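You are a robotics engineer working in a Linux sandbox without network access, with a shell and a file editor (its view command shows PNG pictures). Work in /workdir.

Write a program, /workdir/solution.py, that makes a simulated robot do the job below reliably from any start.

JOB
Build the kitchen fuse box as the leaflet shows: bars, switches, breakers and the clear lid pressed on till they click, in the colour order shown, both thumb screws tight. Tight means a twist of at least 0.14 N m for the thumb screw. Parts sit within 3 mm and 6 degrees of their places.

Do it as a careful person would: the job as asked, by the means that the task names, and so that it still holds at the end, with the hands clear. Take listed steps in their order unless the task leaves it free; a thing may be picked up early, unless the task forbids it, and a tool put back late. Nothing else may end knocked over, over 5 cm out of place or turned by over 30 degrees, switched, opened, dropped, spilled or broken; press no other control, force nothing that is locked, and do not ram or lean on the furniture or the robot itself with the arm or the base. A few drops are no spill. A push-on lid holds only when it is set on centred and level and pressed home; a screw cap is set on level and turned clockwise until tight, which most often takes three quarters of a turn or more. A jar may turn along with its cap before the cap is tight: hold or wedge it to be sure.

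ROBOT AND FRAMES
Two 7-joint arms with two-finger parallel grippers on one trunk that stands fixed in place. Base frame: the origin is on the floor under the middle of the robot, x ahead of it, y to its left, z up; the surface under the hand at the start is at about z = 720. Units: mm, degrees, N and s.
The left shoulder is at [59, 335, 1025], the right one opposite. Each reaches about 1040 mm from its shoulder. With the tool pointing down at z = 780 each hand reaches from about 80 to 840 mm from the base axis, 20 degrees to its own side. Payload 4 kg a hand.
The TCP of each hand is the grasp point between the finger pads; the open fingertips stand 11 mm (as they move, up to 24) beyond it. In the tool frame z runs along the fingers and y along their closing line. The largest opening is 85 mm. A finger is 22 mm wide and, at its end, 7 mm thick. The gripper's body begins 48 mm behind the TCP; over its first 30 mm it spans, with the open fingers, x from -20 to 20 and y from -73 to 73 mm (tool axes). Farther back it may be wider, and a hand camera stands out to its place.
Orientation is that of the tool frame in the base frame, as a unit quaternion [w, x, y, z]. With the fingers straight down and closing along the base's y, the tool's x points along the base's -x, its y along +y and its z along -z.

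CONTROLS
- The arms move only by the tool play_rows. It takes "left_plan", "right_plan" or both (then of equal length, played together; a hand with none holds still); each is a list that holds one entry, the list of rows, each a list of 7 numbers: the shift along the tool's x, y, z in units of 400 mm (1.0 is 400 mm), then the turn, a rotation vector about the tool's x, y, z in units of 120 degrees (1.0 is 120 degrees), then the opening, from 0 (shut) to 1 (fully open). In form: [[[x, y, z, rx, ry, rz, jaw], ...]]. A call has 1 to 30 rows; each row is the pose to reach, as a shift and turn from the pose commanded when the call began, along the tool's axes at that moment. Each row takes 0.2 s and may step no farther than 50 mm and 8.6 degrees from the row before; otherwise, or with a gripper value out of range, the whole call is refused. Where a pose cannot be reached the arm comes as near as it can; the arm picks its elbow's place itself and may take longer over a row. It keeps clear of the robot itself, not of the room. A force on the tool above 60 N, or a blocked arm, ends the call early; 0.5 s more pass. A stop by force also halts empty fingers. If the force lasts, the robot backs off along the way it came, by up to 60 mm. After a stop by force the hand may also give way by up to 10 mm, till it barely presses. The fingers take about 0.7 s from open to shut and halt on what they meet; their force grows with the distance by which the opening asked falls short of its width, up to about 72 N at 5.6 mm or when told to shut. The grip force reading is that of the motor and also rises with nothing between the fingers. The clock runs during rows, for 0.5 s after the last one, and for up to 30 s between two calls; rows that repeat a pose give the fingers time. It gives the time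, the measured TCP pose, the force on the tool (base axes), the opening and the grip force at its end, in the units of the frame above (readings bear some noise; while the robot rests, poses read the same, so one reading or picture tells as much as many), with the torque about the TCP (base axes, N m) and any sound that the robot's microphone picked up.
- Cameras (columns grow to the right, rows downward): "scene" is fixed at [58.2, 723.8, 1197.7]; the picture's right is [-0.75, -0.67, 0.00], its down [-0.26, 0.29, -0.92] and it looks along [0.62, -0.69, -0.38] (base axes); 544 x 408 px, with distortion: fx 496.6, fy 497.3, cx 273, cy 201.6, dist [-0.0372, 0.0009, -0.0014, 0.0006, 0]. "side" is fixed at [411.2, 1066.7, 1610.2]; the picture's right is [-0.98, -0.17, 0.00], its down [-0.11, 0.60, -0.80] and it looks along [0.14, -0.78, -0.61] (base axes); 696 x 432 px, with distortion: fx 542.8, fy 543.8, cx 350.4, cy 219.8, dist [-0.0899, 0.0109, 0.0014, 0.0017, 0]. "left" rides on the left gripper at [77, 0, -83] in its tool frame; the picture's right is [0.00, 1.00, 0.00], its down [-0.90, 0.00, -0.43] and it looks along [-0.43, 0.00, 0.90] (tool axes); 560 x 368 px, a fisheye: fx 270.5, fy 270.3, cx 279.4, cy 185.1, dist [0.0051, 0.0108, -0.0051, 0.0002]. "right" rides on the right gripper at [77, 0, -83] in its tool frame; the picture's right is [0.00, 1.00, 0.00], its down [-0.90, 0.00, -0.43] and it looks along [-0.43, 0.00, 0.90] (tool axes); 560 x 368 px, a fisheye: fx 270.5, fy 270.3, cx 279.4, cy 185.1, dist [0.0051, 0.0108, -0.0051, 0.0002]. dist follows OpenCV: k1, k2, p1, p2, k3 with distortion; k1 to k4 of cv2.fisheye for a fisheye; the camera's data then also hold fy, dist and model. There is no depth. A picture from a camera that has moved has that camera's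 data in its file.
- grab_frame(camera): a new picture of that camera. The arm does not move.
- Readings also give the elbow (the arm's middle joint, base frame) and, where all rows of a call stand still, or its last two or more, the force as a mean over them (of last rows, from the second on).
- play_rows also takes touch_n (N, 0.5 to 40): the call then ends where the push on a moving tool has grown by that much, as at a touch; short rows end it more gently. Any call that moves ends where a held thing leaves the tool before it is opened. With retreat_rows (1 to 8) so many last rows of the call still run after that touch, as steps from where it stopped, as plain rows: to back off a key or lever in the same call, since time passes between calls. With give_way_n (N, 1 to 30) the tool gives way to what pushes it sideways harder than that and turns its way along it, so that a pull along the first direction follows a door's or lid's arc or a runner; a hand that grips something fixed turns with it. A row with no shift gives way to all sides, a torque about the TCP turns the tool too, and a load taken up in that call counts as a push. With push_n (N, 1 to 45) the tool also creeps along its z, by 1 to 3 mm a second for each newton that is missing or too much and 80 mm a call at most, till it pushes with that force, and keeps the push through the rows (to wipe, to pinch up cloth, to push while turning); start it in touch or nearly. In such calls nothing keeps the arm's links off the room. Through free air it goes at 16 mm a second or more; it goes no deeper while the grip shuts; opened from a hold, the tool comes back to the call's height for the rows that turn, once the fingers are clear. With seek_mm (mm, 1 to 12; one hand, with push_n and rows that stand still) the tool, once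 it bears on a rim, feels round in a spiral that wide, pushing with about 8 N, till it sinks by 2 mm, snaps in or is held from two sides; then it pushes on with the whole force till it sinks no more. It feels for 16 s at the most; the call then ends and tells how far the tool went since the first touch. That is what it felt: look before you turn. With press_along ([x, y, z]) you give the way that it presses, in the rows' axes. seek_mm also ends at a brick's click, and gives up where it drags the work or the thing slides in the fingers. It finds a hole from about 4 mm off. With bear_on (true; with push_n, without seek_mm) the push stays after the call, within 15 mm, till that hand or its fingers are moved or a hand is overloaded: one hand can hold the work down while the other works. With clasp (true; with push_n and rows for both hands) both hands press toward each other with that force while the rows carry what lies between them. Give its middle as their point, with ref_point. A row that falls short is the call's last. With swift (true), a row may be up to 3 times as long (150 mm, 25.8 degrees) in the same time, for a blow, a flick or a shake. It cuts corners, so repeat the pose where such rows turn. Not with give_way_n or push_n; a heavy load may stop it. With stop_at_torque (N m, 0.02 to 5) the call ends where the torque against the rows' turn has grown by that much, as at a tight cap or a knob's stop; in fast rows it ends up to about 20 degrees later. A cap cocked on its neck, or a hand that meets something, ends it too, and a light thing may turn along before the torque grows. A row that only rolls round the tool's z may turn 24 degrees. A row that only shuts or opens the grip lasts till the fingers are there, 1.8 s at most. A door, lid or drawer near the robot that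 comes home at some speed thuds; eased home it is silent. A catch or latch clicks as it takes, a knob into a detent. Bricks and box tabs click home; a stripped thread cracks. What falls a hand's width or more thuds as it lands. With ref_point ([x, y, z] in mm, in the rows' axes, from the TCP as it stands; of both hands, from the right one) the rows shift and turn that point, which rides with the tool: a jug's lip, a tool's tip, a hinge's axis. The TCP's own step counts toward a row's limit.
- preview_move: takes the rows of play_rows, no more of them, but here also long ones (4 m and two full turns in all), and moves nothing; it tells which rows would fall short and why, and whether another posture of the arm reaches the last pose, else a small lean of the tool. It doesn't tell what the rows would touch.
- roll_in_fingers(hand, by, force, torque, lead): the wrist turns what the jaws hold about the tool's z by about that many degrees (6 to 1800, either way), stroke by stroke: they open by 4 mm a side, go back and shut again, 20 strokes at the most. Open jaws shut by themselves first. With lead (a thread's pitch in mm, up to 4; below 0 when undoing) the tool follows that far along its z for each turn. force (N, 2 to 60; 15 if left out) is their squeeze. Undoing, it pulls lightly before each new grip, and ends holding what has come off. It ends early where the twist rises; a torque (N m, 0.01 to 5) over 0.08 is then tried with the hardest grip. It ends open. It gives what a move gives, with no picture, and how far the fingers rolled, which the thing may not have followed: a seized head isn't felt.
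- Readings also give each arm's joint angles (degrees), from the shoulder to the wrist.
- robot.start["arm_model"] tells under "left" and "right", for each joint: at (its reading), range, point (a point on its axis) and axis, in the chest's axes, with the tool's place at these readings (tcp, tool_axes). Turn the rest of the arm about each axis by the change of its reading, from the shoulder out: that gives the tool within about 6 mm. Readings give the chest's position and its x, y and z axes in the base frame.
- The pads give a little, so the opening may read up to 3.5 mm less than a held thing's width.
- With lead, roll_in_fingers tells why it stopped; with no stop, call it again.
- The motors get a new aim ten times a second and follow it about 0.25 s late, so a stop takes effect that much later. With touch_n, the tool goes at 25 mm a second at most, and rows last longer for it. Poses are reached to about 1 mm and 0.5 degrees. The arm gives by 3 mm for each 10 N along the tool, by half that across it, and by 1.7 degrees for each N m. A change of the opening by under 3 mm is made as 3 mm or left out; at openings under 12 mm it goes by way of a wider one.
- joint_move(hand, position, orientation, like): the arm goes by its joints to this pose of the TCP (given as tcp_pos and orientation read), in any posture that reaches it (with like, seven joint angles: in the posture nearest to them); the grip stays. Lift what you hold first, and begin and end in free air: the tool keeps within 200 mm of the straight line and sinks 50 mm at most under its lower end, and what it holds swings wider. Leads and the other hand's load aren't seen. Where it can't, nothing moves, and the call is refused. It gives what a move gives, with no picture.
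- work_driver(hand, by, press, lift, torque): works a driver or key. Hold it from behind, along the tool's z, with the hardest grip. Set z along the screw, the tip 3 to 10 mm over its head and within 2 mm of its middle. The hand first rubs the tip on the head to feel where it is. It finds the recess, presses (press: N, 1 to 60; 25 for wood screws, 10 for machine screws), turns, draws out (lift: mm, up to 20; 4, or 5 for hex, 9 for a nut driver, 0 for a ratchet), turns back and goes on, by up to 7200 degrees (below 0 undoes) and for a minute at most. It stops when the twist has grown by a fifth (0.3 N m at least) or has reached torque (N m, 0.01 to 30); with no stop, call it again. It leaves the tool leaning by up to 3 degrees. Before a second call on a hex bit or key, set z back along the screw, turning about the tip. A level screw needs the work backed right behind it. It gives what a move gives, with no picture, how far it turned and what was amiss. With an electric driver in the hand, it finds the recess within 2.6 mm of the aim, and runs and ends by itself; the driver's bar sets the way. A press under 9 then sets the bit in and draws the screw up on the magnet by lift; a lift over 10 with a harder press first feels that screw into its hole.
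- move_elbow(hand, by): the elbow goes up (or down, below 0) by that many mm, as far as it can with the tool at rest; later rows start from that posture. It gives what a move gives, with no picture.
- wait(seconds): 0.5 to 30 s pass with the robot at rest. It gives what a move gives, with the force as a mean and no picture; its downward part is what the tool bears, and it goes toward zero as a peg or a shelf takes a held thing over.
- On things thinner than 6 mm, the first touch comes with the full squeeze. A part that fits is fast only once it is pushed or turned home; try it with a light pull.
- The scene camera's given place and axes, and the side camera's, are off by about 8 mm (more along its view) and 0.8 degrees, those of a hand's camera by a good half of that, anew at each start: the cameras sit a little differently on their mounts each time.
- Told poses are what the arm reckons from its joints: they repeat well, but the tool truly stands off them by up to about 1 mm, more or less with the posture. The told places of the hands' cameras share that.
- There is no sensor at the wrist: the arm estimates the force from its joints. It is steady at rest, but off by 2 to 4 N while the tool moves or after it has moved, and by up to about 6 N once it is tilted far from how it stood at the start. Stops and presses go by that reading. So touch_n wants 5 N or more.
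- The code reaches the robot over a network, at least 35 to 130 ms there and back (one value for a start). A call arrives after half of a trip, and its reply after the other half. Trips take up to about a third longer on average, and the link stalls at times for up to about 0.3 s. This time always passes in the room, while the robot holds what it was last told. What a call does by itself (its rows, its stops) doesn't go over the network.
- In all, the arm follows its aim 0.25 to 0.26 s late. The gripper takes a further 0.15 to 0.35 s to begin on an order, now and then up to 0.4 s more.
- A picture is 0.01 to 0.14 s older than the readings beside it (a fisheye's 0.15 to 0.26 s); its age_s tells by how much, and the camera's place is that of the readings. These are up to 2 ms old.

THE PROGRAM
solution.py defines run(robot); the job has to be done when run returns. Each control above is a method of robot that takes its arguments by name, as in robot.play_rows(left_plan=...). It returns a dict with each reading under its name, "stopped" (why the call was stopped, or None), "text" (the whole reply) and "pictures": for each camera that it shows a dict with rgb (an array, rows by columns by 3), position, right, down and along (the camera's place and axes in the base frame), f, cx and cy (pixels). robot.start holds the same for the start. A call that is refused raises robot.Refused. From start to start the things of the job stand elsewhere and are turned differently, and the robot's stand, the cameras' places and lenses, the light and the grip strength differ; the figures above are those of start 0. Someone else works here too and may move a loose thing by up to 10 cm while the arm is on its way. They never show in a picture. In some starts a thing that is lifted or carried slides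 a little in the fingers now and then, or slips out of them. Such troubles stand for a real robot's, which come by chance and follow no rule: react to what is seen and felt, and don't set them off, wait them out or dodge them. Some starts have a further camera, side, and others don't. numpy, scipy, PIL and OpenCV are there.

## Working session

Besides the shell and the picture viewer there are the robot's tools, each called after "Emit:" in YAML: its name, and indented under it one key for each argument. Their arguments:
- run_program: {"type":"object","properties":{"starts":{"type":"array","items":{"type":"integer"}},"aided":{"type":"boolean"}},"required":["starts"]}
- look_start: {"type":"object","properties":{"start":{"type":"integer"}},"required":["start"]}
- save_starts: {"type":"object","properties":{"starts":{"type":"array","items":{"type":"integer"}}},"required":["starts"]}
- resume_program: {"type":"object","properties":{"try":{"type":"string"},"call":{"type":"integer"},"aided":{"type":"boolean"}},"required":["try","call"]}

Start 0 reads:
t: 0.0
left_tcp_pos: [499.4, 215.0, 1059.4]
left_orientation: [0.0, 0.0, 1.0, 0.001]
left_force: [0.0, 0.0, 0.0]
left_ft_torque: [0.0, 0.0, 0.0]
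left_grip_width: 85.2
left_grasp_force: 0.0
left_joint angles: [-13.2, 25.8, -44.2, 78.3, 17.9, 83.0, 149.7]
left_elbow: [233.0, 378.1, 1405.2]
right_tcp_pos: [513.4, -293.0, 1038.3]
right_orientation: [0.0, 0.001, 1.0, 0.0]
right_force: [0.0, 0.0, 0.0]
right_ft_torque: [0.0, 0.0, 0.0]
right_grip_width: 85.2
right_grasp_force: 0.0
right_joint angles: [-31.5, 32.8, -62.2, 80.9, 28.9, 83.3, 149.9]
right_elbow: [246.0, -454.0, 1381.1]
chest position: [0.0, 0.0, 1024.9]
chest axes: [[1.0, 0.0, 0.0], [0.0, 1.0, 0.0], [0.0, 0.0, 1.0]]
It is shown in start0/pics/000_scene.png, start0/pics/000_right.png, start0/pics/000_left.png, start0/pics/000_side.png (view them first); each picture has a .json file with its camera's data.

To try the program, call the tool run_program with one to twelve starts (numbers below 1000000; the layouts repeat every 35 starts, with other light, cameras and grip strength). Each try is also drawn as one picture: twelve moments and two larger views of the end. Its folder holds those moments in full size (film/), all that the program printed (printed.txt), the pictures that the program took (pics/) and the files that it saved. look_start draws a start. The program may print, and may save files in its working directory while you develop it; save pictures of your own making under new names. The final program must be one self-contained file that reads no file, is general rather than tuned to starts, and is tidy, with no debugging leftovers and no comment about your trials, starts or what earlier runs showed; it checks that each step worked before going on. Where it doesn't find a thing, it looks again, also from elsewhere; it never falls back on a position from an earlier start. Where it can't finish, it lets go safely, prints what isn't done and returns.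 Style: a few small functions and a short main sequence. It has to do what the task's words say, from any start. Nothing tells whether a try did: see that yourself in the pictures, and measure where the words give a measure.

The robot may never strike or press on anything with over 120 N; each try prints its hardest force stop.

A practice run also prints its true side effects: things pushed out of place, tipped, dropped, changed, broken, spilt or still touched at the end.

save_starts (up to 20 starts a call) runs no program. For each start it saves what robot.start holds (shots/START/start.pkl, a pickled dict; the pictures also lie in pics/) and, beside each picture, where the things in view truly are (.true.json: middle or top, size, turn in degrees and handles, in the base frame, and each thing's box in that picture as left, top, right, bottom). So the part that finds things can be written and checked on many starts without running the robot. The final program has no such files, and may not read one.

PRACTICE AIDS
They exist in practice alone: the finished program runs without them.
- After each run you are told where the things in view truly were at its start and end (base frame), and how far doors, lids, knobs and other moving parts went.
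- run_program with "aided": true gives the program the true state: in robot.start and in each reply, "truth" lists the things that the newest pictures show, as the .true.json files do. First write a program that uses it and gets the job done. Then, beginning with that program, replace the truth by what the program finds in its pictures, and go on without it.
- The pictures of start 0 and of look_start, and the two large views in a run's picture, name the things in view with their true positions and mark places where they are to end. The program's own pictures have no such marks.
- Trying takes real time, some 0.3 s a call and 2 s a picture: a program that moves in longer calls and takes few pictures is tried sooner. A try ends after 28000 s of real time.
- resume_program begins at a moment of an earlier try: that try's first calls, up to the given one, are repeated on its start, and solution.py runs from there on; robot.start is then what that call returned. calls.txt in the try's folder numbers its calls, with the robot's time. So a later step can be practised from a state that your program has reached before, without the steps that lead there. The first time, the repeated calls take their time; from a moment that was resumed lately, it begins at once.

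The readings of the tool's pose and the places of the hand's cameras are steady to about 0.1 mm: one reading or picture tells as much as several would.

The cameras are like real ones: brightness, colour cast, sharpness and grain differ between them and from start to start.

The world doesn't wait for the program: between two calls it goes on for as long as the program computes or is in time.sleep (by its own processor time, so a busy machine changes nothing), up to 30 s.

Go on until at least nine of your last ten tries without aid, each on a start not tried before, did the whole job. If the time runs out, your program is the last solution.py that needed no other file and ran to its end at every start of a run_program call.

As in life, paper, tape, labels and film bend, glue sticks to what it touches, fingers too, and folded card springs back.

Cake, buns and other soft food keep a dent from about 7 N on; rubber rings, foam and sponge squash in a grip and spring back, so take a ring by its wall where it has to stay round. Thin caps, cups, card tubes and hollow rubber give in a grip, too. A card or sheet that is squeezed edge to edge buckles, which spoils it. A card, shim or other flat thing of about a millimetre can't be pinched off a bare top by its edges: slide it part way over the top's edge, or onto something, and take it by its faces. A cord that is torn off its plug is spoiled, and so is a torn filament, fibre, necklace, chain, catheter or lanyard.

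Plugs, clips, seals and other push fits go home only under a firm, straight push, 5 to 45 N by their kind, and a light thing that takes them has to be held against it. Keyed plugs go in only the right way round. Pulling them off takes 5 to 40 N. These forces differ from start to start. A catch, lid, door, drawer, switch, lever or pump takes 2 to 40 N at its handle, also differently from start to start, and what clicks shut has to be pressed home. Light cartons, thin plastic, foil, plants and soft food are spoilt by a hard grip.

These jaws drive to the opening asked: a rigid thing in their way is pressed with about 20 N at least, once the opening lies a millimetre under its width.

```bash
cd /workdir; ls -laR . | head -50; cat start0/pics/*.json | head -100; nproc; free -g; python3 -c "import cv2, scipy, numpy; print(cv2.__version__, scipy.__version__, numpy.__version__)"; pip list 2>/dev/null
```

```text
.:
total 16
drwxr-xr-x  4 agent agent 4096 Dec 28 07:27 .
drwxr-xr-x 22 root  root  4096 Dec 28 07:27 ..
drwxr-xr-x  2 agent agent 4096 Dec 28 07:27 pics
drwxr-xr-x  3 agent agent 4096 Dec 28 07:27 start0

./pics:
total 8
drwxr-xr-x 2 agent agent 4096 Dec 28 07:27 .
drwxr-xr-x 4 agent agent 4096 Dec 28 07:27 ..

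./start0:
total 12
drwxr-xr-x 3 agent agent 4096 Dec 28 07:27 .
drwxr-xr-x 4 agent agent 4096 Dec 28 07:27 ..
drwxr-xr-x 2 agent agent 4096 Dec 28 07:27 pics

./start0/pics:
total 1472
drwxr-xr-x 2 agent agent   4096 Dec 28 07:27 .
drwxr-xr-x 3 agent agent   4096 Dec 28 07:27 ..
-rw-r--r-- 1 agent agent    269 Jan  1  1970 000_left.json
-rw-r--r-- 1 agent agent 299362 Jan  1  1970 000_left.png
-rw-r--r-- 1 agent agent    272 Jan  1  1970 000_right.json
-rw-r--r-- 1 agent agent 284276 Jan  1  1970 000_right.png
-rw-r--r-- 1 agent agent    273 Jan  1  1970 000_scene.json
-rw-r--r-- 1 agent agent 390518 Jan  1  1970 000_scene.png
-rw-r--r-- 1 agent agent    276 Jan  1  1970 000_side.json
-rw-r--r-- 1 agent agent 499295 Jan  1  1970 000_side.png
{"position": [423.6, 215.5, 1141.2], "right": [-0.0006, 1.0, 0.0003], "down": [0.9021, 0.0004, 0.4315], "along": [0.4315, 0.0005, -0.9021], "f": 270.5, "cx": 279.4, "cy": 185.1, "fy": 270.3, "dist": [0.0051, 0.0108, -0.0051, 0.0002], "model": "fisheye", "age_s": 0.171}{"position": [436.3, -292.2, 1121.0], "right": [0.0022, 1.0, -0.0018], "down": [0.9022, -0.0012, 0.4313], "along": [0.4313, -0.0027, -0.9022], "f": 270.5, "cx": 279.4, "cy": 185.1, "fy": 270.3, "dist": [0.0051, 0.0108, -0.0051, 0.0002], "model": "fisheye", "age_s": 0.154}{"position": [58.2, 723.8, 1197.7], "right": [-0.7454, -0.6666, 0.0], "down": [-0.2566, 0.2869, -0.923], "along": [0.6153, -0.688, -0.3849], "f": 496.6, "cx": 273.0, "cy": 201.6, "fy": 497.3, "dist": [-0.0372, 0.0009, -0.0014, 0.0006, 0], "model": "radial", "age_s": 0.099}{"position": [411.2, 1066.7, 1610.2], "right": [-0.9846, -0.1748, 0.0], "down": [-0.1059, 0.5965, -0.7956], "along": [0.1391, -0.7833, -0.6058], "f": 542.8, "cx": 350.4, "cy": 219.8, "fy": 543.8, "dist": [-0.0899, 0.0109, 0.0014, 0.0017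, 0], "model": "radial", "age_s": 0.099}2
               total        used        free      shared  buff/cache   available
Mem:               3           0           3           0           0           3
Swap:              0           0           0
4.12.0 1.16.1 2.3.5
```

View /workdir/start0/pics/000_scene.png

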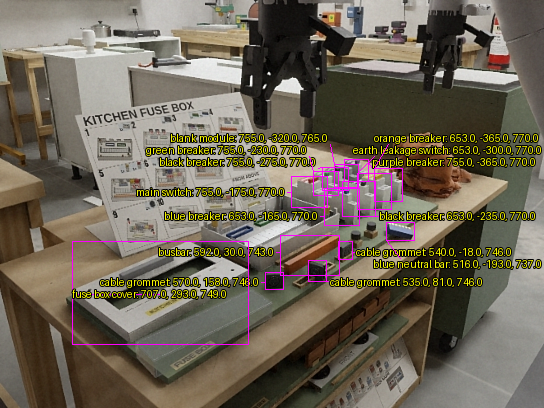

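View /workdir/start0/pics/000_right.png

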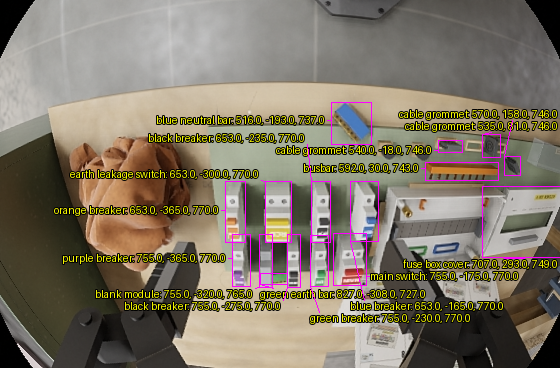

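View /workdir/start0/pics/000_left.png

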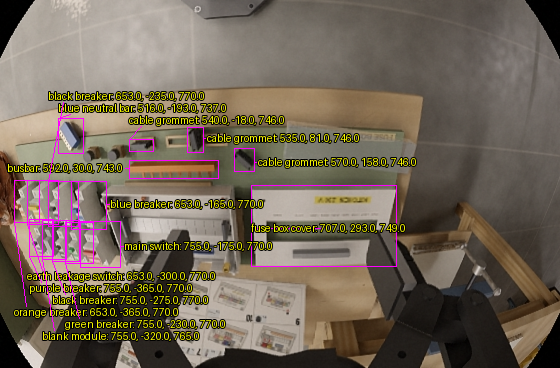

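View /workdir/start0/pics/000_side.png

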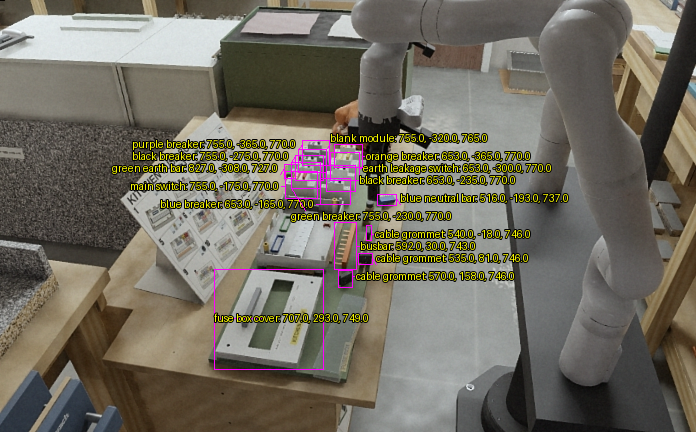

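Emit:
save_starts:
  starts: [0,1,2,3,4,5,6,7,8,9,10,11,12,13,14,15,16,17,18,19]

```text
shots/0: start.pkl, pics/000_scene.true.json, pics/000_right.true.json, pics/000_left.true.json, pics/000_side.true.json
shots/1: start.pkl, pics/000_scene.true.json, pics/000_right.true.json, pics/000_left.true.json, pics/000_side.true.json
shots/2: start.pkl, pics/000_scene.true.json, pics/000_right.true.json, pics/000_left.true.json, pics/000_side.true.json
shots/3: start.pkl, pics/000_scene.true.json, pics/000_right.true.json, pics/000_left.true.json, pics/000_side.true.json
shots/4: start.pkl, pics/000_scene.true.json, pics/000_right.true.json, pics/000_left.true.json, pics/000_side.true.json
shots/5: start.pkl, pics/000_scene.true.json, pics/000_right.true.json, pics/000_left.true.json, pics/000_side.true.json
shots/6: start.pkl, pics/000_scene.true.json, pics/000_right.true.json, pics/000_left.true.json, pics/000_side.true.json
shots/7: start.pkl, pics/000_scene.true.json, pics/000_right.true.json, pics/000_left.true.json, pics/000_side.true.json
shots/8: start.pkl, pics/000_scene.true.json, pics/000_right.true.json, pics/000_left.true.json, pics/000_side.true.json
shots/9: start.pkl, pics/000_scene.true.json, pics/000_right.true.json, pics/000_left.true.json, pics/000_side.true.json
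shots/10: start.pkl, pics/000_scene.true.json, pics/000_right.true.json, pics/000_left.true.json, pics/000_side.true.json
shots/11: start.pkl, pics/000_scene.true.json, pics/000_right.true.json, pics/000_left.true.json, pics/000_side.true.json
shots/12: start.pkl, pics/000_scene.true.json, pics/000_right.true.json, pics/000_left.true.json, pics/000_side.true.json
shots/13: start.pkl, pics/000_scene.true.json, pics/000_right.true.json, pics/000_left.true.json, pics/000_side.true.json
shots/14: start.pkl, pics/000_scene.true.json, pics/000_right.true.json, pics/000_left.true.json, pics/000_side.true.json
shots/15: start.pkl, pics/000_scene.true.json, pics/000_right.true.json, pics/000_left.true.json, pics/000_side.true.json
shots/16: start.pkl, pics/000_scene.true.json, pics/000_right.true.json, pics/000_left.true.json, pics/000_side.true.json
shots/17: start.pkl, pics/000_scene.true.json, pics/000_right.true.json, pics/000_left.true.json, pics/000_side.true.json
shots/18: start.pkl, pics/000_scene.true.json, pics/000_right.true.json, pics/000_left.true.json, pics/000_side.true.json
shots/19: start.pkl, pics/000_scene.true.json, pics/000_right.true.json, pics/000_left.true.json, pics/000_side.true.json
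```

Emit:
look_start:
  start: 1

```text
t: 0.0
left_tcp_pos: [530.8, 334.2, 992.5]
left_orientation: [-0.001, 0.001, 1.0, 0.001]
left_force: [0.0, 0.0, 0.0]
left_ft_torque: [0.0, 0.0, 0.0]
left_grip_width: 85.3
left_grasp_force: 0.1
left_joint angles: [29.4, 29.2, 47.6, 86.2, -21.9, 74.3, -159.4]
left_elbow: [246.1, 233.2, 1389.9]
right_tcp_pos: [518.8, -160.5, 1022.1]
right_orientation: [0.0, 0.0, 1.0, 0.0]
right_force: [0.0, 0.0, 0.0]
right_ft_torque: [0.0, 0.0, 0.0]
right_grip_width: 85.3
right_grasp_force: 0.1
right_joint angles: [-2.1, 30.6, -37.8, 76.4, 18.5, 79.2, 144.7]
right_elbow: [270.9, -343.8, 1389.0]
chest position: [0.1, 0.2, 1024.8]
chest axes: [[1.0, 0.0, 0.0], [0.0, 1.0, 0.0], [0.0, 0.0, 1.0]]
pictures: runs/002_start1/pics/000_scene.png, runs/002_start1/pics/000_right.png, runs/002_start1/pics/000_left.png, runs/002_start1/pics/000_side.png
```

```bash
cd /workdir; ls shots/0 shots/0/pics; for c in scene right left side; do echo; echo == $c; cat shots/0/pics/000_$c.true.json; done; python3 -c "
import pickle
d=pickle.load(open('shots/0/start.pkl','rb'))
for k,v in d.items():
    if k=='pictures': print({c:list(p.keys()) for c,p in v.items()})
    else: print(k,':',v)
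"
```

```text
shots/0:
pics
start.pkl

shots/0/pics:
000_left.json
000_left.png
000_left.true.json
000_right.json
000_right.png
000_right.true.json
000_scene.json
000_scene.png
000_scene.true.json
000_side.json
000_side.png
000_side.true.json

== scene
{"time_s": 0.0, "things": [{"name": "cable grommet", "centre": [535.0, 81.0, 746.0], "size": [32.0, 10.0, 29.0], "yaw": 8.0, "tilt": 0, "foot_top_z": [732.0, 761.0], "box": [308, 260, 326, 281]}, {"name": "cable grommet", "centre": [570.0, 158.0, 746.0], "size": [32.0, 10.0, 29.0], "yaw": -134.0, "tilt": 0, "foot_top_z": [732.0, 761.0], "box": [265, 272, 283, 289]}, {"name": "cable grommet", "centre": [540.0, -18.0, 746.0], "size": [32.0, 10.0, 29.0], "yaw": -90.0, "tilt": 0, "foot_top_z": [732.0, 761.0], "box": [338, 241, 352, 259]}, {"name": "busbar", "centre": [592.0, 30.0, 743.0], "size": [160.0, 32.0, 22.0], "yaw": -90.0, "tilt": 0, "foot_top_z": [732.0, 754.0], "box": [280, 235, 339, 275]}, {"name": "fuse box cover", "centre": [707.0, 293.0, 749.0], "size": [250.0, 170.0, 34.0], "yaw": -90.0, "tilt": 0, "foot_top_z": [732.0, 766.0], "box": [72, 241, 248, 344]}, {"name": "blue neutral bar", "centre": [516.0, -193.0, 737.0], "size": [56.0, 14.0, 28.0], "yaw": 44.0, "tilt": 76, "foot_top_z": [720.0, 754.0], "box": [386, 222, 414, 240]}, {"name": "green earth bar", "centre": [827.0, -308.0, 727.0], "size": [56.0, 14.0, 28.0], "yaw": 100.0, "tilt": 90, "foot_top_z": [720.0, 734.0]}, {"name": "main switch", "centre": [755.0, -175.0, 770.0], "size": [36.0, 82.0, 77.0], "yaw": -90.0, "tilt": 0, "foot_top_z": [732.0, 809.0], "box": [291, 176, 327, 207]}, {"name": "earth leakage switch", "centre": [653.0, -300.0, 770.0], "size": [36.0, 82.0, 77.0], "yaw": -90.0, "tilt": 0, "foot_top_z": [732.0, 809.0], "box": [357, 173, 391,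 209]}, {"name": "purple breaker", "centre": [755.0, -365.0, 770.0], "size": [18.0, 82.0, 77.0], "yaw": -90.0, "tilt": 0, "foot_top_z": [732.0, 809.0], "box": [344, 159, 368, 181]}, {"name": "blue breaker", "centre": [653.0, -165.0, 770.0], "size": [18.0, 82.0, 77.0], "yaw": -90.0, "tilt": 0, "foot_top_z": [732.0, 809.0], "box": [324, 188, 359, 225]}, {"name": "black breaker", "centre": [755.0, -275.0, 770.0], "size": [18.0, 82.0, 77.0], "yaw": -90.0, "tilt": 0, "foot_top_z": [732.0, 809.0], "box": [322, 167, 348, 190]}, {"name": "black breaker", "centre": [653.0, -235.0, 770.0], "size": [18.0, 82.0, 77.0], "yaw": -90.0, "tilt": 0, "foot_top_z": [732.0, 809.0], "box": [342, 181, 375, 216]}, {"name": "orange breaker", "centre": [653.0, -365.0, 770.0], "size": [18.0, 82.0, 77.0], "yaw": -90.0, "tilt": 0, "foot_top_z": [732.0, 809.0], "box": [374, 168, 402, 201]}, {"name": "green breaker", "centre": [755.0, -230.0, 770.0], "size": [18.0, 82.0, 77.0], "yaw": -90.0, "tilt": 0, "foot_top_z": [732.0, 809.0], "box": [313, 171, 338, 195]}, {"name": "blank module", "centre": [755.0, -320.0, 765.0], "size": [18.0, 82.0, 67.0], "yaw": -90.0, "tilt": 0, "foot_top_z": [732.0, 799.0], "box": [334, 164, 358, 187]}]}
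== right
{"time_s": 0.0, "things": [{"name": "cable grommet", "centre": [535.0, 81.0, 746.0], "size": [32.0, 10.0, 29.0], "yaw": 8.0, "tilt": 0, "foot_top_z": [732.0, 761.0], "box": [482, 134, 500, 157]}, {"name": "cable grommet", "centre": [570.0, 158.0, 746.0], "size": [32.0, 10.0, 29.0], "yaw": -134.0, "tilt": 0, "foot_top_z": [732.0, 761.0], "box": [504, 156, 520, 175]}, {"name": "cable grommet", "centre": [540.0, -18.0, 746.0], "size": [32.0, 10.0, 29.0], "yaw": -90.0, "tilt": 0, "foot_top_z": [732.0, 761.0], "box": [438, 140, 462, 152]}, {"name": "busbar", "centre": [592.0, 30.0, 743.0], "size": [160.0, 32.0, 22.0], "yaw": -90.0, "tilt": 0, "foot_top_z": [732.0, 754.0], "box": [425, 162, 498, 180]}, {"name": "fuse box cover", "centre": [707.0, 293.0, 749.0], "size": [250.0, 170.0, 34.0], "yaw": -90.0, "tilt": 0, "foot_top_z": [732.0, 766.0], "box": [482, 186, 566, 257]}, {"name": "blue neutral bar", "centre": [516.0, -193.0, 737.0], "size": [56.0, 14.0, 28.0], "yaw": 44.0, "tilt": 76, "foot_top_z": [720.0, 754.0], "box": [331, 102, 371, 144]}, {"name": "green earth bar", "centre": [827.0, -308.0, 727.0], "size": [56.0, 14.0, 28.0], "yaw": 100.0, "tilt": 90, "foot_top_z": [720.0, 734.0], "box": [260, 273, 287, 284]}, {"name": "main switch", "centre": [755.0, -175.0, 770.0], "size": [36.0, 82.0, 77.0], "yaw": -90.0, "tilt": 0, "foot_top_z": [732.0, 809.0], "box": [333, 233, 366, 285]}, {"name": "earth leakage switch", "centre": [653.0, -300.0, 770.0], "size": [36.0, 82.0, 77.0], "yaw": -90.0, "tilt": 0, "foot_top_z": [732.0, 809.0], "box": [265, 181, 291, 242]}, {"name": "purple breaker", "centre": [755.0, -365.0, 770.0], "size": [18.0, 82.0, 77.0], "yaw": -90.0, "tilt": 0, "foot_top_z": [732.0, 809.0], "box": [232, 234, 250, 286]}, {"name": "blue breaker", "centre":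 [653.0, -165.0, 770.0], "size": [18.0, 82.0, 77.0], "yaw": -90.0, "tilt": 0, "foot_top_z": [732.0, 809.0], "box": [350, 181, 378, 241]}, {"name": "black breaker", "centre": [755.0, -275.0, 770.0], "size": [18.0, 82.0, 77.0], "yaw": -90.0, "tilt": 0, "foot_top_z": [732.0, 809.0], "box": [287, 234, 300, 287]}, {"name": "black breaker", "centre": [653.0, -235.0, 770.0], "size": [18.0, 82.0, 77.0], "yaw": -90.0, "tilt": 0, "foot_top_z": [732.0, 809.0], "box": [311, 181, 330, 242]}, {"name": "orange breaker", "centre": [653.0, -365.0, 770.0], "size": [18.0, 82.0, 77.0], "yaw": -90.0, "tilt": 0, "foot_top_z": [732.0, 809.0], "box": [225, 181, 245, 242]}, {"name": "green breaker", "centre": [755.0, -230.0, 770.0], "size": [18.0, 82.0, 77.0], "yaw": -90.0, "tilt": 0, "foot_top_z": [732.0, 809.0], "box": [310, 235, 328, 286]}, {"name": "blank module", "centre": [755.0, -320.0, 765.0], "size": [18.0, 82.0, 67.0], "yaw": -90.0, "tilt": 0, "foot_top_z": [732.0, 799.0], "box": [259, 234, 272, 287]}]}
== left
{"time_s": 0.0, "things": [{"name": "cable grommet", "centre": [535.0, 81.0, 746.0], "size": [32.0, 10.0, 29.0], "yaw": 8.0, "tilt": 0, "foot_top_z": [732.0, 761.0], "box": [187, 127, 203, 152]}, {"name": "cable grommet", "centre": [570.0, 158.0, 746.0], "size": [32.0, 10.0, 29.0], "yaw": -134.0, "tilt": 0, "foot_top_z": [732.0, 761.0], "box": [234, 148, 254, 171]}, {"name": "cable grommet", "centre": [540.0, -18.0, 746.0], "size": [32.0, 10.0, 29.0], "yaw": -90.0, "tilt": 0, "foot_top_z": [732.0, 761.0], "box": [129, 139, 153, 151]}, {"name": "busbar", "centre": [592.0, 30.0, 743.0], "size": [160.0, 32.0, 22.0], "yaw": -90.0, "tilt": 0, "foot_top_z": [732.0, 754.0], "box": [129, 160, 218, 178]}, {"name": "fuse box cover", "centre": [707.0, 293.0, 749.0], "size": [250.0, 170.0,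 34.0], "yaw": -90.0, "tilt": 0, "foot_top_z": [732.0, 766.0], "box": [251, 185, 396, 266]}, {"name": "blue neutral bar", "centre": [516.0, -193.0, 737.0], "size": [56.0, 14.0, 28.0], "yaw": 44.0, "tilt": 76, "foot_top_z": [720.0, 754.0], "box": [58, 118, 83, 153]}, {"name": "green earth bar", "centre": [827.0, -308.0, 727.0], "size": [56.0, 14.0, 28.0], "yaw": 100.0, "tilt": 90, "foot_top_z": [720.0, 734.0]}, {"name": "main switch", "centre": [755.0, -175.0, 770.0], "size": [36.0, 82.0, 77.0], "yaw": -90.0, "tilt": 0, "foot_top_z": [732.0, 809.0], "box": [80, 221, 120, 267]}, {"name": "earth leakage switch", "centre": [653.0, -300.0, 770.0], "size": [36.0, 82.0, 77.0], "yaw": -90.0, "tilt": 0, "foot_top_z": [732.0, 809.0], "box": [27, 180, 58, 224]}, {"name": "purple breaker", "centre": [755.0, -365.0, 770.0], "size": [18.0, 82.0, 77.0], "yaw": -90.0, "tilt": 0, "foot_top_z": [732.0, 809.0], "box": [29, 219, 53, 256]}, {"name": "blue breaker", "centre": [653.0, -165.0, 770.0], "size": [18.0, 82.0, 77.0], "yaw": -90.0, "tilt": 0, "foot_top_z": [732.0, 809.0], "box": [71, 181, 106, 229]}, {"name": "black breaker", "centre": [755.0, -275.0, 770.0], "size": [18.0, 82.0, 77.0], "yaw": -90.0, "tilt": 0, "foot_top_z": [732.0, 809.0], "box": [52, 220, 79, 261]}, {"name": "black breaker", "centre": [653.0, -235.0, 770.0], "size": [18.0, 82.0, 77.0], "yaw": -90.0, "tilt": 0, "foot_top_z": [732.0, 809.0], "box": [48, 181, 78, 226]}, {"name": "orange breaker", "centre": [653.0, -365.0, 770.0], "size": [18.0, 82.0, 77.0], "yaw": -90.0, "tilt": 0, "foot_top_z": [732.0, 809.0], "box": [14, 180, 39, 222]}, {"name": "green breaker", "centre": [755.0, -230.0, 770.0], "size": [18.0, 82.0, 77.0], "yaw": -90.0, "tilt": 0, "foot_top_z": [732.0, 809.0], "box": [65, 222, 93, 263]}, {"name": "blank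 module", "centre": [755.0, -320.0, 765.0], "size": [18.0, 82.0, 67.0], "yaw": -90.0, "tilt": 0, "foot_top_z": [732.0, 799.0], "box": [42, 220, 66, 259]}]}
== side
{"time_s": 0.0, "things": [{"name": "cable grommet", "centre": [535.0, 81.0, 746.0], "size": [32.0, 10.0, 29.0], "yaw": 8.0, "tilt": 0, "foot_top_z": [732.0, 761.0], "box": [358, 253, 372, 264]}, {"name": "cable grommet", "centre": [570.0, 158.0, 746.0], "size": [32.0, 10.0, 29.0], "yaw": -134.0, "tilt": 0, "foot_top_z": [732.0, 761.0], "box": [338, 270, 352, 287]}, {"name": "cable grommet", "centre": [540.0, -18.0, 746.0], "size": [32.0, 10.0, 29.0], "yaw": -90.0, "tilt": 0, "foot_top_z": [732.0, 761.0], "box": [366, 225, 371, 240]}, {"name": "busbar", "centre": [592.0, 30.0, 743.0], "size": [160.0, 32.0, 22.0], "yaw": -90.0, "tilt": 0, "foot_top_z": [732.0, 754.0], "box": [334, 222, 356, 269]}, {"name": "fuse box cover", "centre": [707.0, 293.0, 749.0], "size": [250.0, 170.0, 34.0], "yaw": -90.0, "tilt": 0, "foot_top_z": [732.0, 766.0], "box": [214, 269, 323, 369]}, {"name": "blue neutral bar", "centre": [516.0, -193.0, 737.0], "size": [56.0, 14.0, 28.0], "yaw": 44.0, "tilt": 76, "foot_top_z": [720.0, 754.0], "box": [377, 194, 396, 205]}, {"name": "green earth bar", "centre": [827.0, -308.0, 727.0], "size": [56.0, 14.0, 28.0], "yaw": 100.0, "tilt": 90, "foot_top_z": [720.0, 734.0], "box": [284, 164, 295, 178]}, {"name": "main switch", "centre": [755.0, -175.0, 770.0], "size": [36.0, 82.0, 77.0], "yaw": -90.0, "tilt": 0, "foot_top_z": [732.0, 809.0], "box": [285, 171, 317, 198]}, {"name": "earth leakage switch", "centre": [653.0, -300.0, 770.0], "size": [36.0, 82.0, 77.0], "yaw": -90.0, "tilt": 0, "foot_top_z": [732.0, 809.0], "box": [330, 152, 359, 180]}, {"name": "purple breaker", "centre": [755.0, -365.0,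 770.0], "size": [18.0, 82.0, 77.0], "yaw": -90.0, "tilt": 0, "foot_top_z": [732.0, 809.0], "box": [302, 140, 329, 165]}, {"name": "blue breaker", "centre": [653.0, -165.0, 770.0], "size": [18.0, 82.0, 77.0], "yaw": -90.0, "tilt": 0, "foot_top_z": [732.0, 809.0], "box": [320, 178, 350, 204]}, {"name": "black breaker", "centre": [755.0, -275.0, 770.0], "size": [18.0, 82.0, 77.0], "yaw": -90.0, "tilt": 0, "foot_top_z": [732.0, 809.0], "box": [295, 155, 323, 180]}, {"name": "black breaker", "centre": [653.0, -235.0, 770.0], "size": [18.0, 82.0, 77.0], "yaw": -90.0, "tilt": 0, "foot_top_z": [732.0, 809.0], "box": [326, 165, 355, 191]}, {"name": "orange breaker", "centre": [653.0, -365.0, 770.0], "size": [18.0, 82.0, 77.0], "yaw": -90.0, "tilt": 0, "foot_top_z": [732.0, 809.0], "box": [334, 144, 362, 167]}, {"name": "green breaker", "centre": [755.0, -230.0, 770.0], "size": [18.0, 82.0, 77.0], "yaw": -90.0, "tilt": 0, "foot_top_z": [732.0, 809.0], "box": [291, 162, 320, 188]}, {"name": "blank module", "centre": [755.0, -320.0, 765.0], "size": [18.0, 82.0, 67.0], "yaw": -90.0, "tilt": 0, "foot_top_z": [732.0, 799.0], "box": [298, 149, 326, 172]}]}stopped : None
text : t: 0.0
left_tcp_pos: [499.4, 215.0, 1059.4]
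left_orientation: [0.0, 0.0, 1.0, 0.001]
left_force: [0.0, 0.0, 0.0]
left_ft_torque: [0.0, 0.0, 0.0]
left_grip_width: 85.2
left_grasp_force: 0.0
left_joint angles: [-13.2, 25.8, -44.2, 78.3, 17.9, 83.0, 149.7]
left_elbow: [233.0, 378.1, 1405.2]
right_tcp_pos: [513.4, -293.0, 1038.3]
right_orientation: [0.0, 0.001, 1.0, 0.0]
right_force: [0.0, 0.0, 0.0]
right_ft_torque: [0.0, 0.0, 0.0]
right_grip_width: 85.2
right_grasp_force: 0.0
right_joint angles: [-31.5, 32.8, -62.2, 80.9, 28.9, 83.3, 149.9]
right_elbow: [246.0, -454.0, 1381.1]
chest position: [0.0, 0.0, 1024.9]
chest axes: [[1.0, 0.0, 0.0], [0.0, 1.0, 0.0], [0.0, 0.0, 1.0]]
t : 0.0
left_tcp_pos : [499.4, 215.0, 1059.4]
left_orientation : [0.0, 0.0, 1.0, 0.001]
left_force : [0.0, 0.0, 0.0]
left_ft_torque : [0.0, 0.0, 0.0]
left_grip_width : 85.2
left_grasp_force : 0.0
left_joint angles : [-13.2, 25.8, -44.2, 78.3, 17.9, 83.0, 149.7]
left_elbow : [233.0, 378.1, 1405.2]
right_tcp_pos : [513.4, -293.0, 1038.3]
right_orientation : [0.0, 0.001, 1.0, 0.0]
right_force : [0.0, 0.0, 0.0]
right_ft_torque : [0.0, 0.0, 0.0]
right_grip_width : 85.2
right_grasp_force : 0.0
right_joint angles : [-31.5, 32.8, -62.2, 80.9, 28.9, 83.3, 149.9]
right_elbow : [246.0, -454.0, 1381.1]
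chest position : [0.0, 0.0, 1024.9]
chest axes : [[1.0, 0.0, 0.0], [0.0, 1.0, 0.0], [0.0, 0.0, 1.0]]
{'scene': ['position', 'right', 'down', 'along', 'f', 'cx', 'cy', 'fy', 'dist', 'model', 'age_s', 'rgb'], 'right': ['position', 'right', 'down', 'along', 'f', 'cx', 'cy', 'fy', 'dist', 'model', 'age_s', 'rgb'], 'left': ['position', 'right', 'down', 'along', 'f', 'cx', 'cy', 'fy', 'dist', 'model', 'age_s', 'rgb'], 'side': ['position', 'right', 'down', 'along', 'f', 'cx', 'cy', 'fy', 'dist', 'model', 'age_s', 'rgb']}
arm_model : {'left': {'at': [-13.21, 25.82, -44.24, 78.28, 17.9, 82.98, 149.67], 'range': [[-175.0, 175.0], [-126.0, 126.0], [-175.0, 175.0], [2.0, 145.0], [-175.0, 175.0], [-117.0, 117.0], [-175.0, 175.0]], 'point': [[60.0, 330.0, -128.4], [58.8, 335.2, 0.0], [146.5, 362.4, 189.4], [232.9, 378.0, 380.7], [408.6, 268.3, 357.1], [499.3, 215.1, 344.1], [499.3, 215.1, 176.6]], 'axis': [[0.0, 0.0, -1.0], [-0.2285, 0.9735, 0.0], [0.4241, 0.0995, 0.9002], [0.4477, 0.8409, -0.3039], [0.857, -0.5006, -0.1227], [0.5045, 0.8634, 0.0012], [0.0003, 0.0012, -1.0]], 'slides': [False, False, False, False, False, False, False], 'tcp': [499.3, 215.3, 34.6], 'tool_axes': [[-1.0, -0.0006, -0.0003], [-0.0006, 1.0, 0.0012], [0.0003, 0.0012, -1.0]]}, 'right': {'at': [-31.55, 32.81, -62.17, 80.9, 28.88, 83.3, 149.88], 'range': [[-175.0, 175.0], [-126.0, 126.0], [-175.0, 175.0], [2.0, 145.0], [-175.0, 175.0], [-117.0, 117.0], [-175.0, 175.0]], 'point': [[60.0, -330.0, -128.4], [57.2, -334.6, 0.0], [151.0, -399.7, 176.8], [245.7, -454.3, 356.7], [422.5, -345.8, 335.4], [513.5, -293.0, 323.0], [513.4, -293.0, 155.5]], 'axis': [[0.0, 0.0, 1.0], [0.5232, 0.8522, 0.0], [-0.4618, 0.2835, -0.8404], [-0.3891, 0.7868, 0.4792], [-0.8601, -0.4965, 0.1169], [-0.5, 0.866, -0.0005], [0.0, 0.0005, 1.0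]], 'slides': [False, False, False, False, False, False, False], 'tcp': [513.4, -293.1, 13.5], 'tool_axes': [[-1.0, 0.002, 0.0], [0.002, 1.0, -0.0005], [0.0, -0.0005, -1.0]]}}
```

View /workdir/runs/002_start1/pics/000_scene.png

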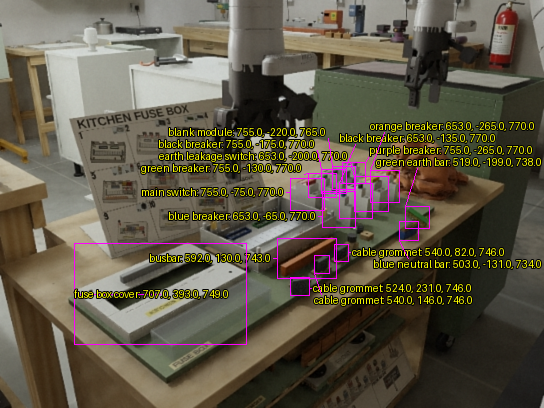

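View /workdir/runs/002_start1/pics/000_side.png

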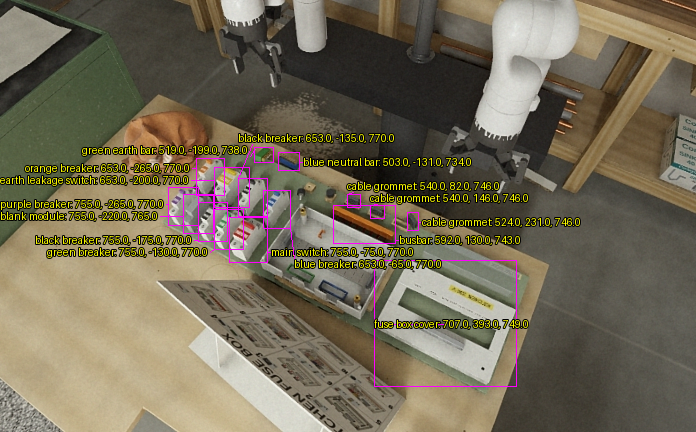

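Emit:
save_starts:
  starts: [20,21,22,23,24,25,26,27,28,29,30,31,32,33,34,35,36,70]

```text
shots/20: start.pkl, pics/000_scene.true.json, pics/000_right.true.json, pics/000_left.true.json, pics/000_side.true.json
shots/21: start.pkl, pics/000_scene.true.json, pics/000_right.true.json, pics/000_left.true.json, pics/000_side.true.json
shots/22: start.pkl, pics/000_scene.true.json, pics/000_right.true.json, pics/000_left.true.json, pics/000_side.true.json
shots/23: start.pkl, pics/000_scene.true.json, pics/000_right.true.json, pics/000_left.true.json, pics/000_side.true.json
shots/24: start.pkl, pics/000_scene.true.json, pics/000_right.true.json, pics/000_left.true.json, pics/000_side.true.json
shots/25: start.pkl, pics/000_scene.true.json, pics/000_right.true.json, pics/000_left.true.json, pics/000_side.true.json
shots/26: start.pkl, pics/000_scene.true.json, pics/000_right.true.json, pics/000_left.true.json, pics/000_side.true.json
shots/27: start.pkl, pics/000_scene.true.json, pics/000_right.true.json, pics/000_left.true.json, pics/000_side.true.json
shots/28: start.pkl, pics/000_scene.true.json, pics/000_right.true.json, pics/000_left.true.json, pics/000_side.true.json
shots/29: start.pkl, pics/000_scene.true.json, pics/000_right.true.json, pics/000_left.true.json, pics/000_side.true.json
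shots/30: start.pkl, pics/000_scene.true.json, pics/000_right.true.json, pics/000_left.true.json, pics/000_side.true.json
shots/31: start.pkl, pics/000_scene.true.json, pics/000_right.true.json, pics/000_left.true.json, pics/000_side.true.json
shots/32: start.pkl, pics/000_scene.true.json, pics/000_right.true.json, pics/000_left.true.json, pics/000_side.true.json
shots/33: start.pkl, pics/000_scene.true.json, pics/000_right.true.json, pics/000_left.true.json, pics/000_side.true.json
shots/34: start.pkl, pics/000_scene.true.json, pics/000_right.true.json, pics/000_left.true.json, pics/000_side.true.json
shots/35: start.pkl, pics/000_scene.true.json, pics/000_right.true.json, pics/000_left.true.json, pics/000_side.true.json
shots/36: start.pkl, pics/000_scene.true.json, pics/000_right.true.json, pics/000_left.true.json, pics/000_side.true.json
shots/70: start.pkl, pics/000_scene.true.json, pics/000_right.true.json, pics/000_left.true.json, pics/000_side.true.json
```

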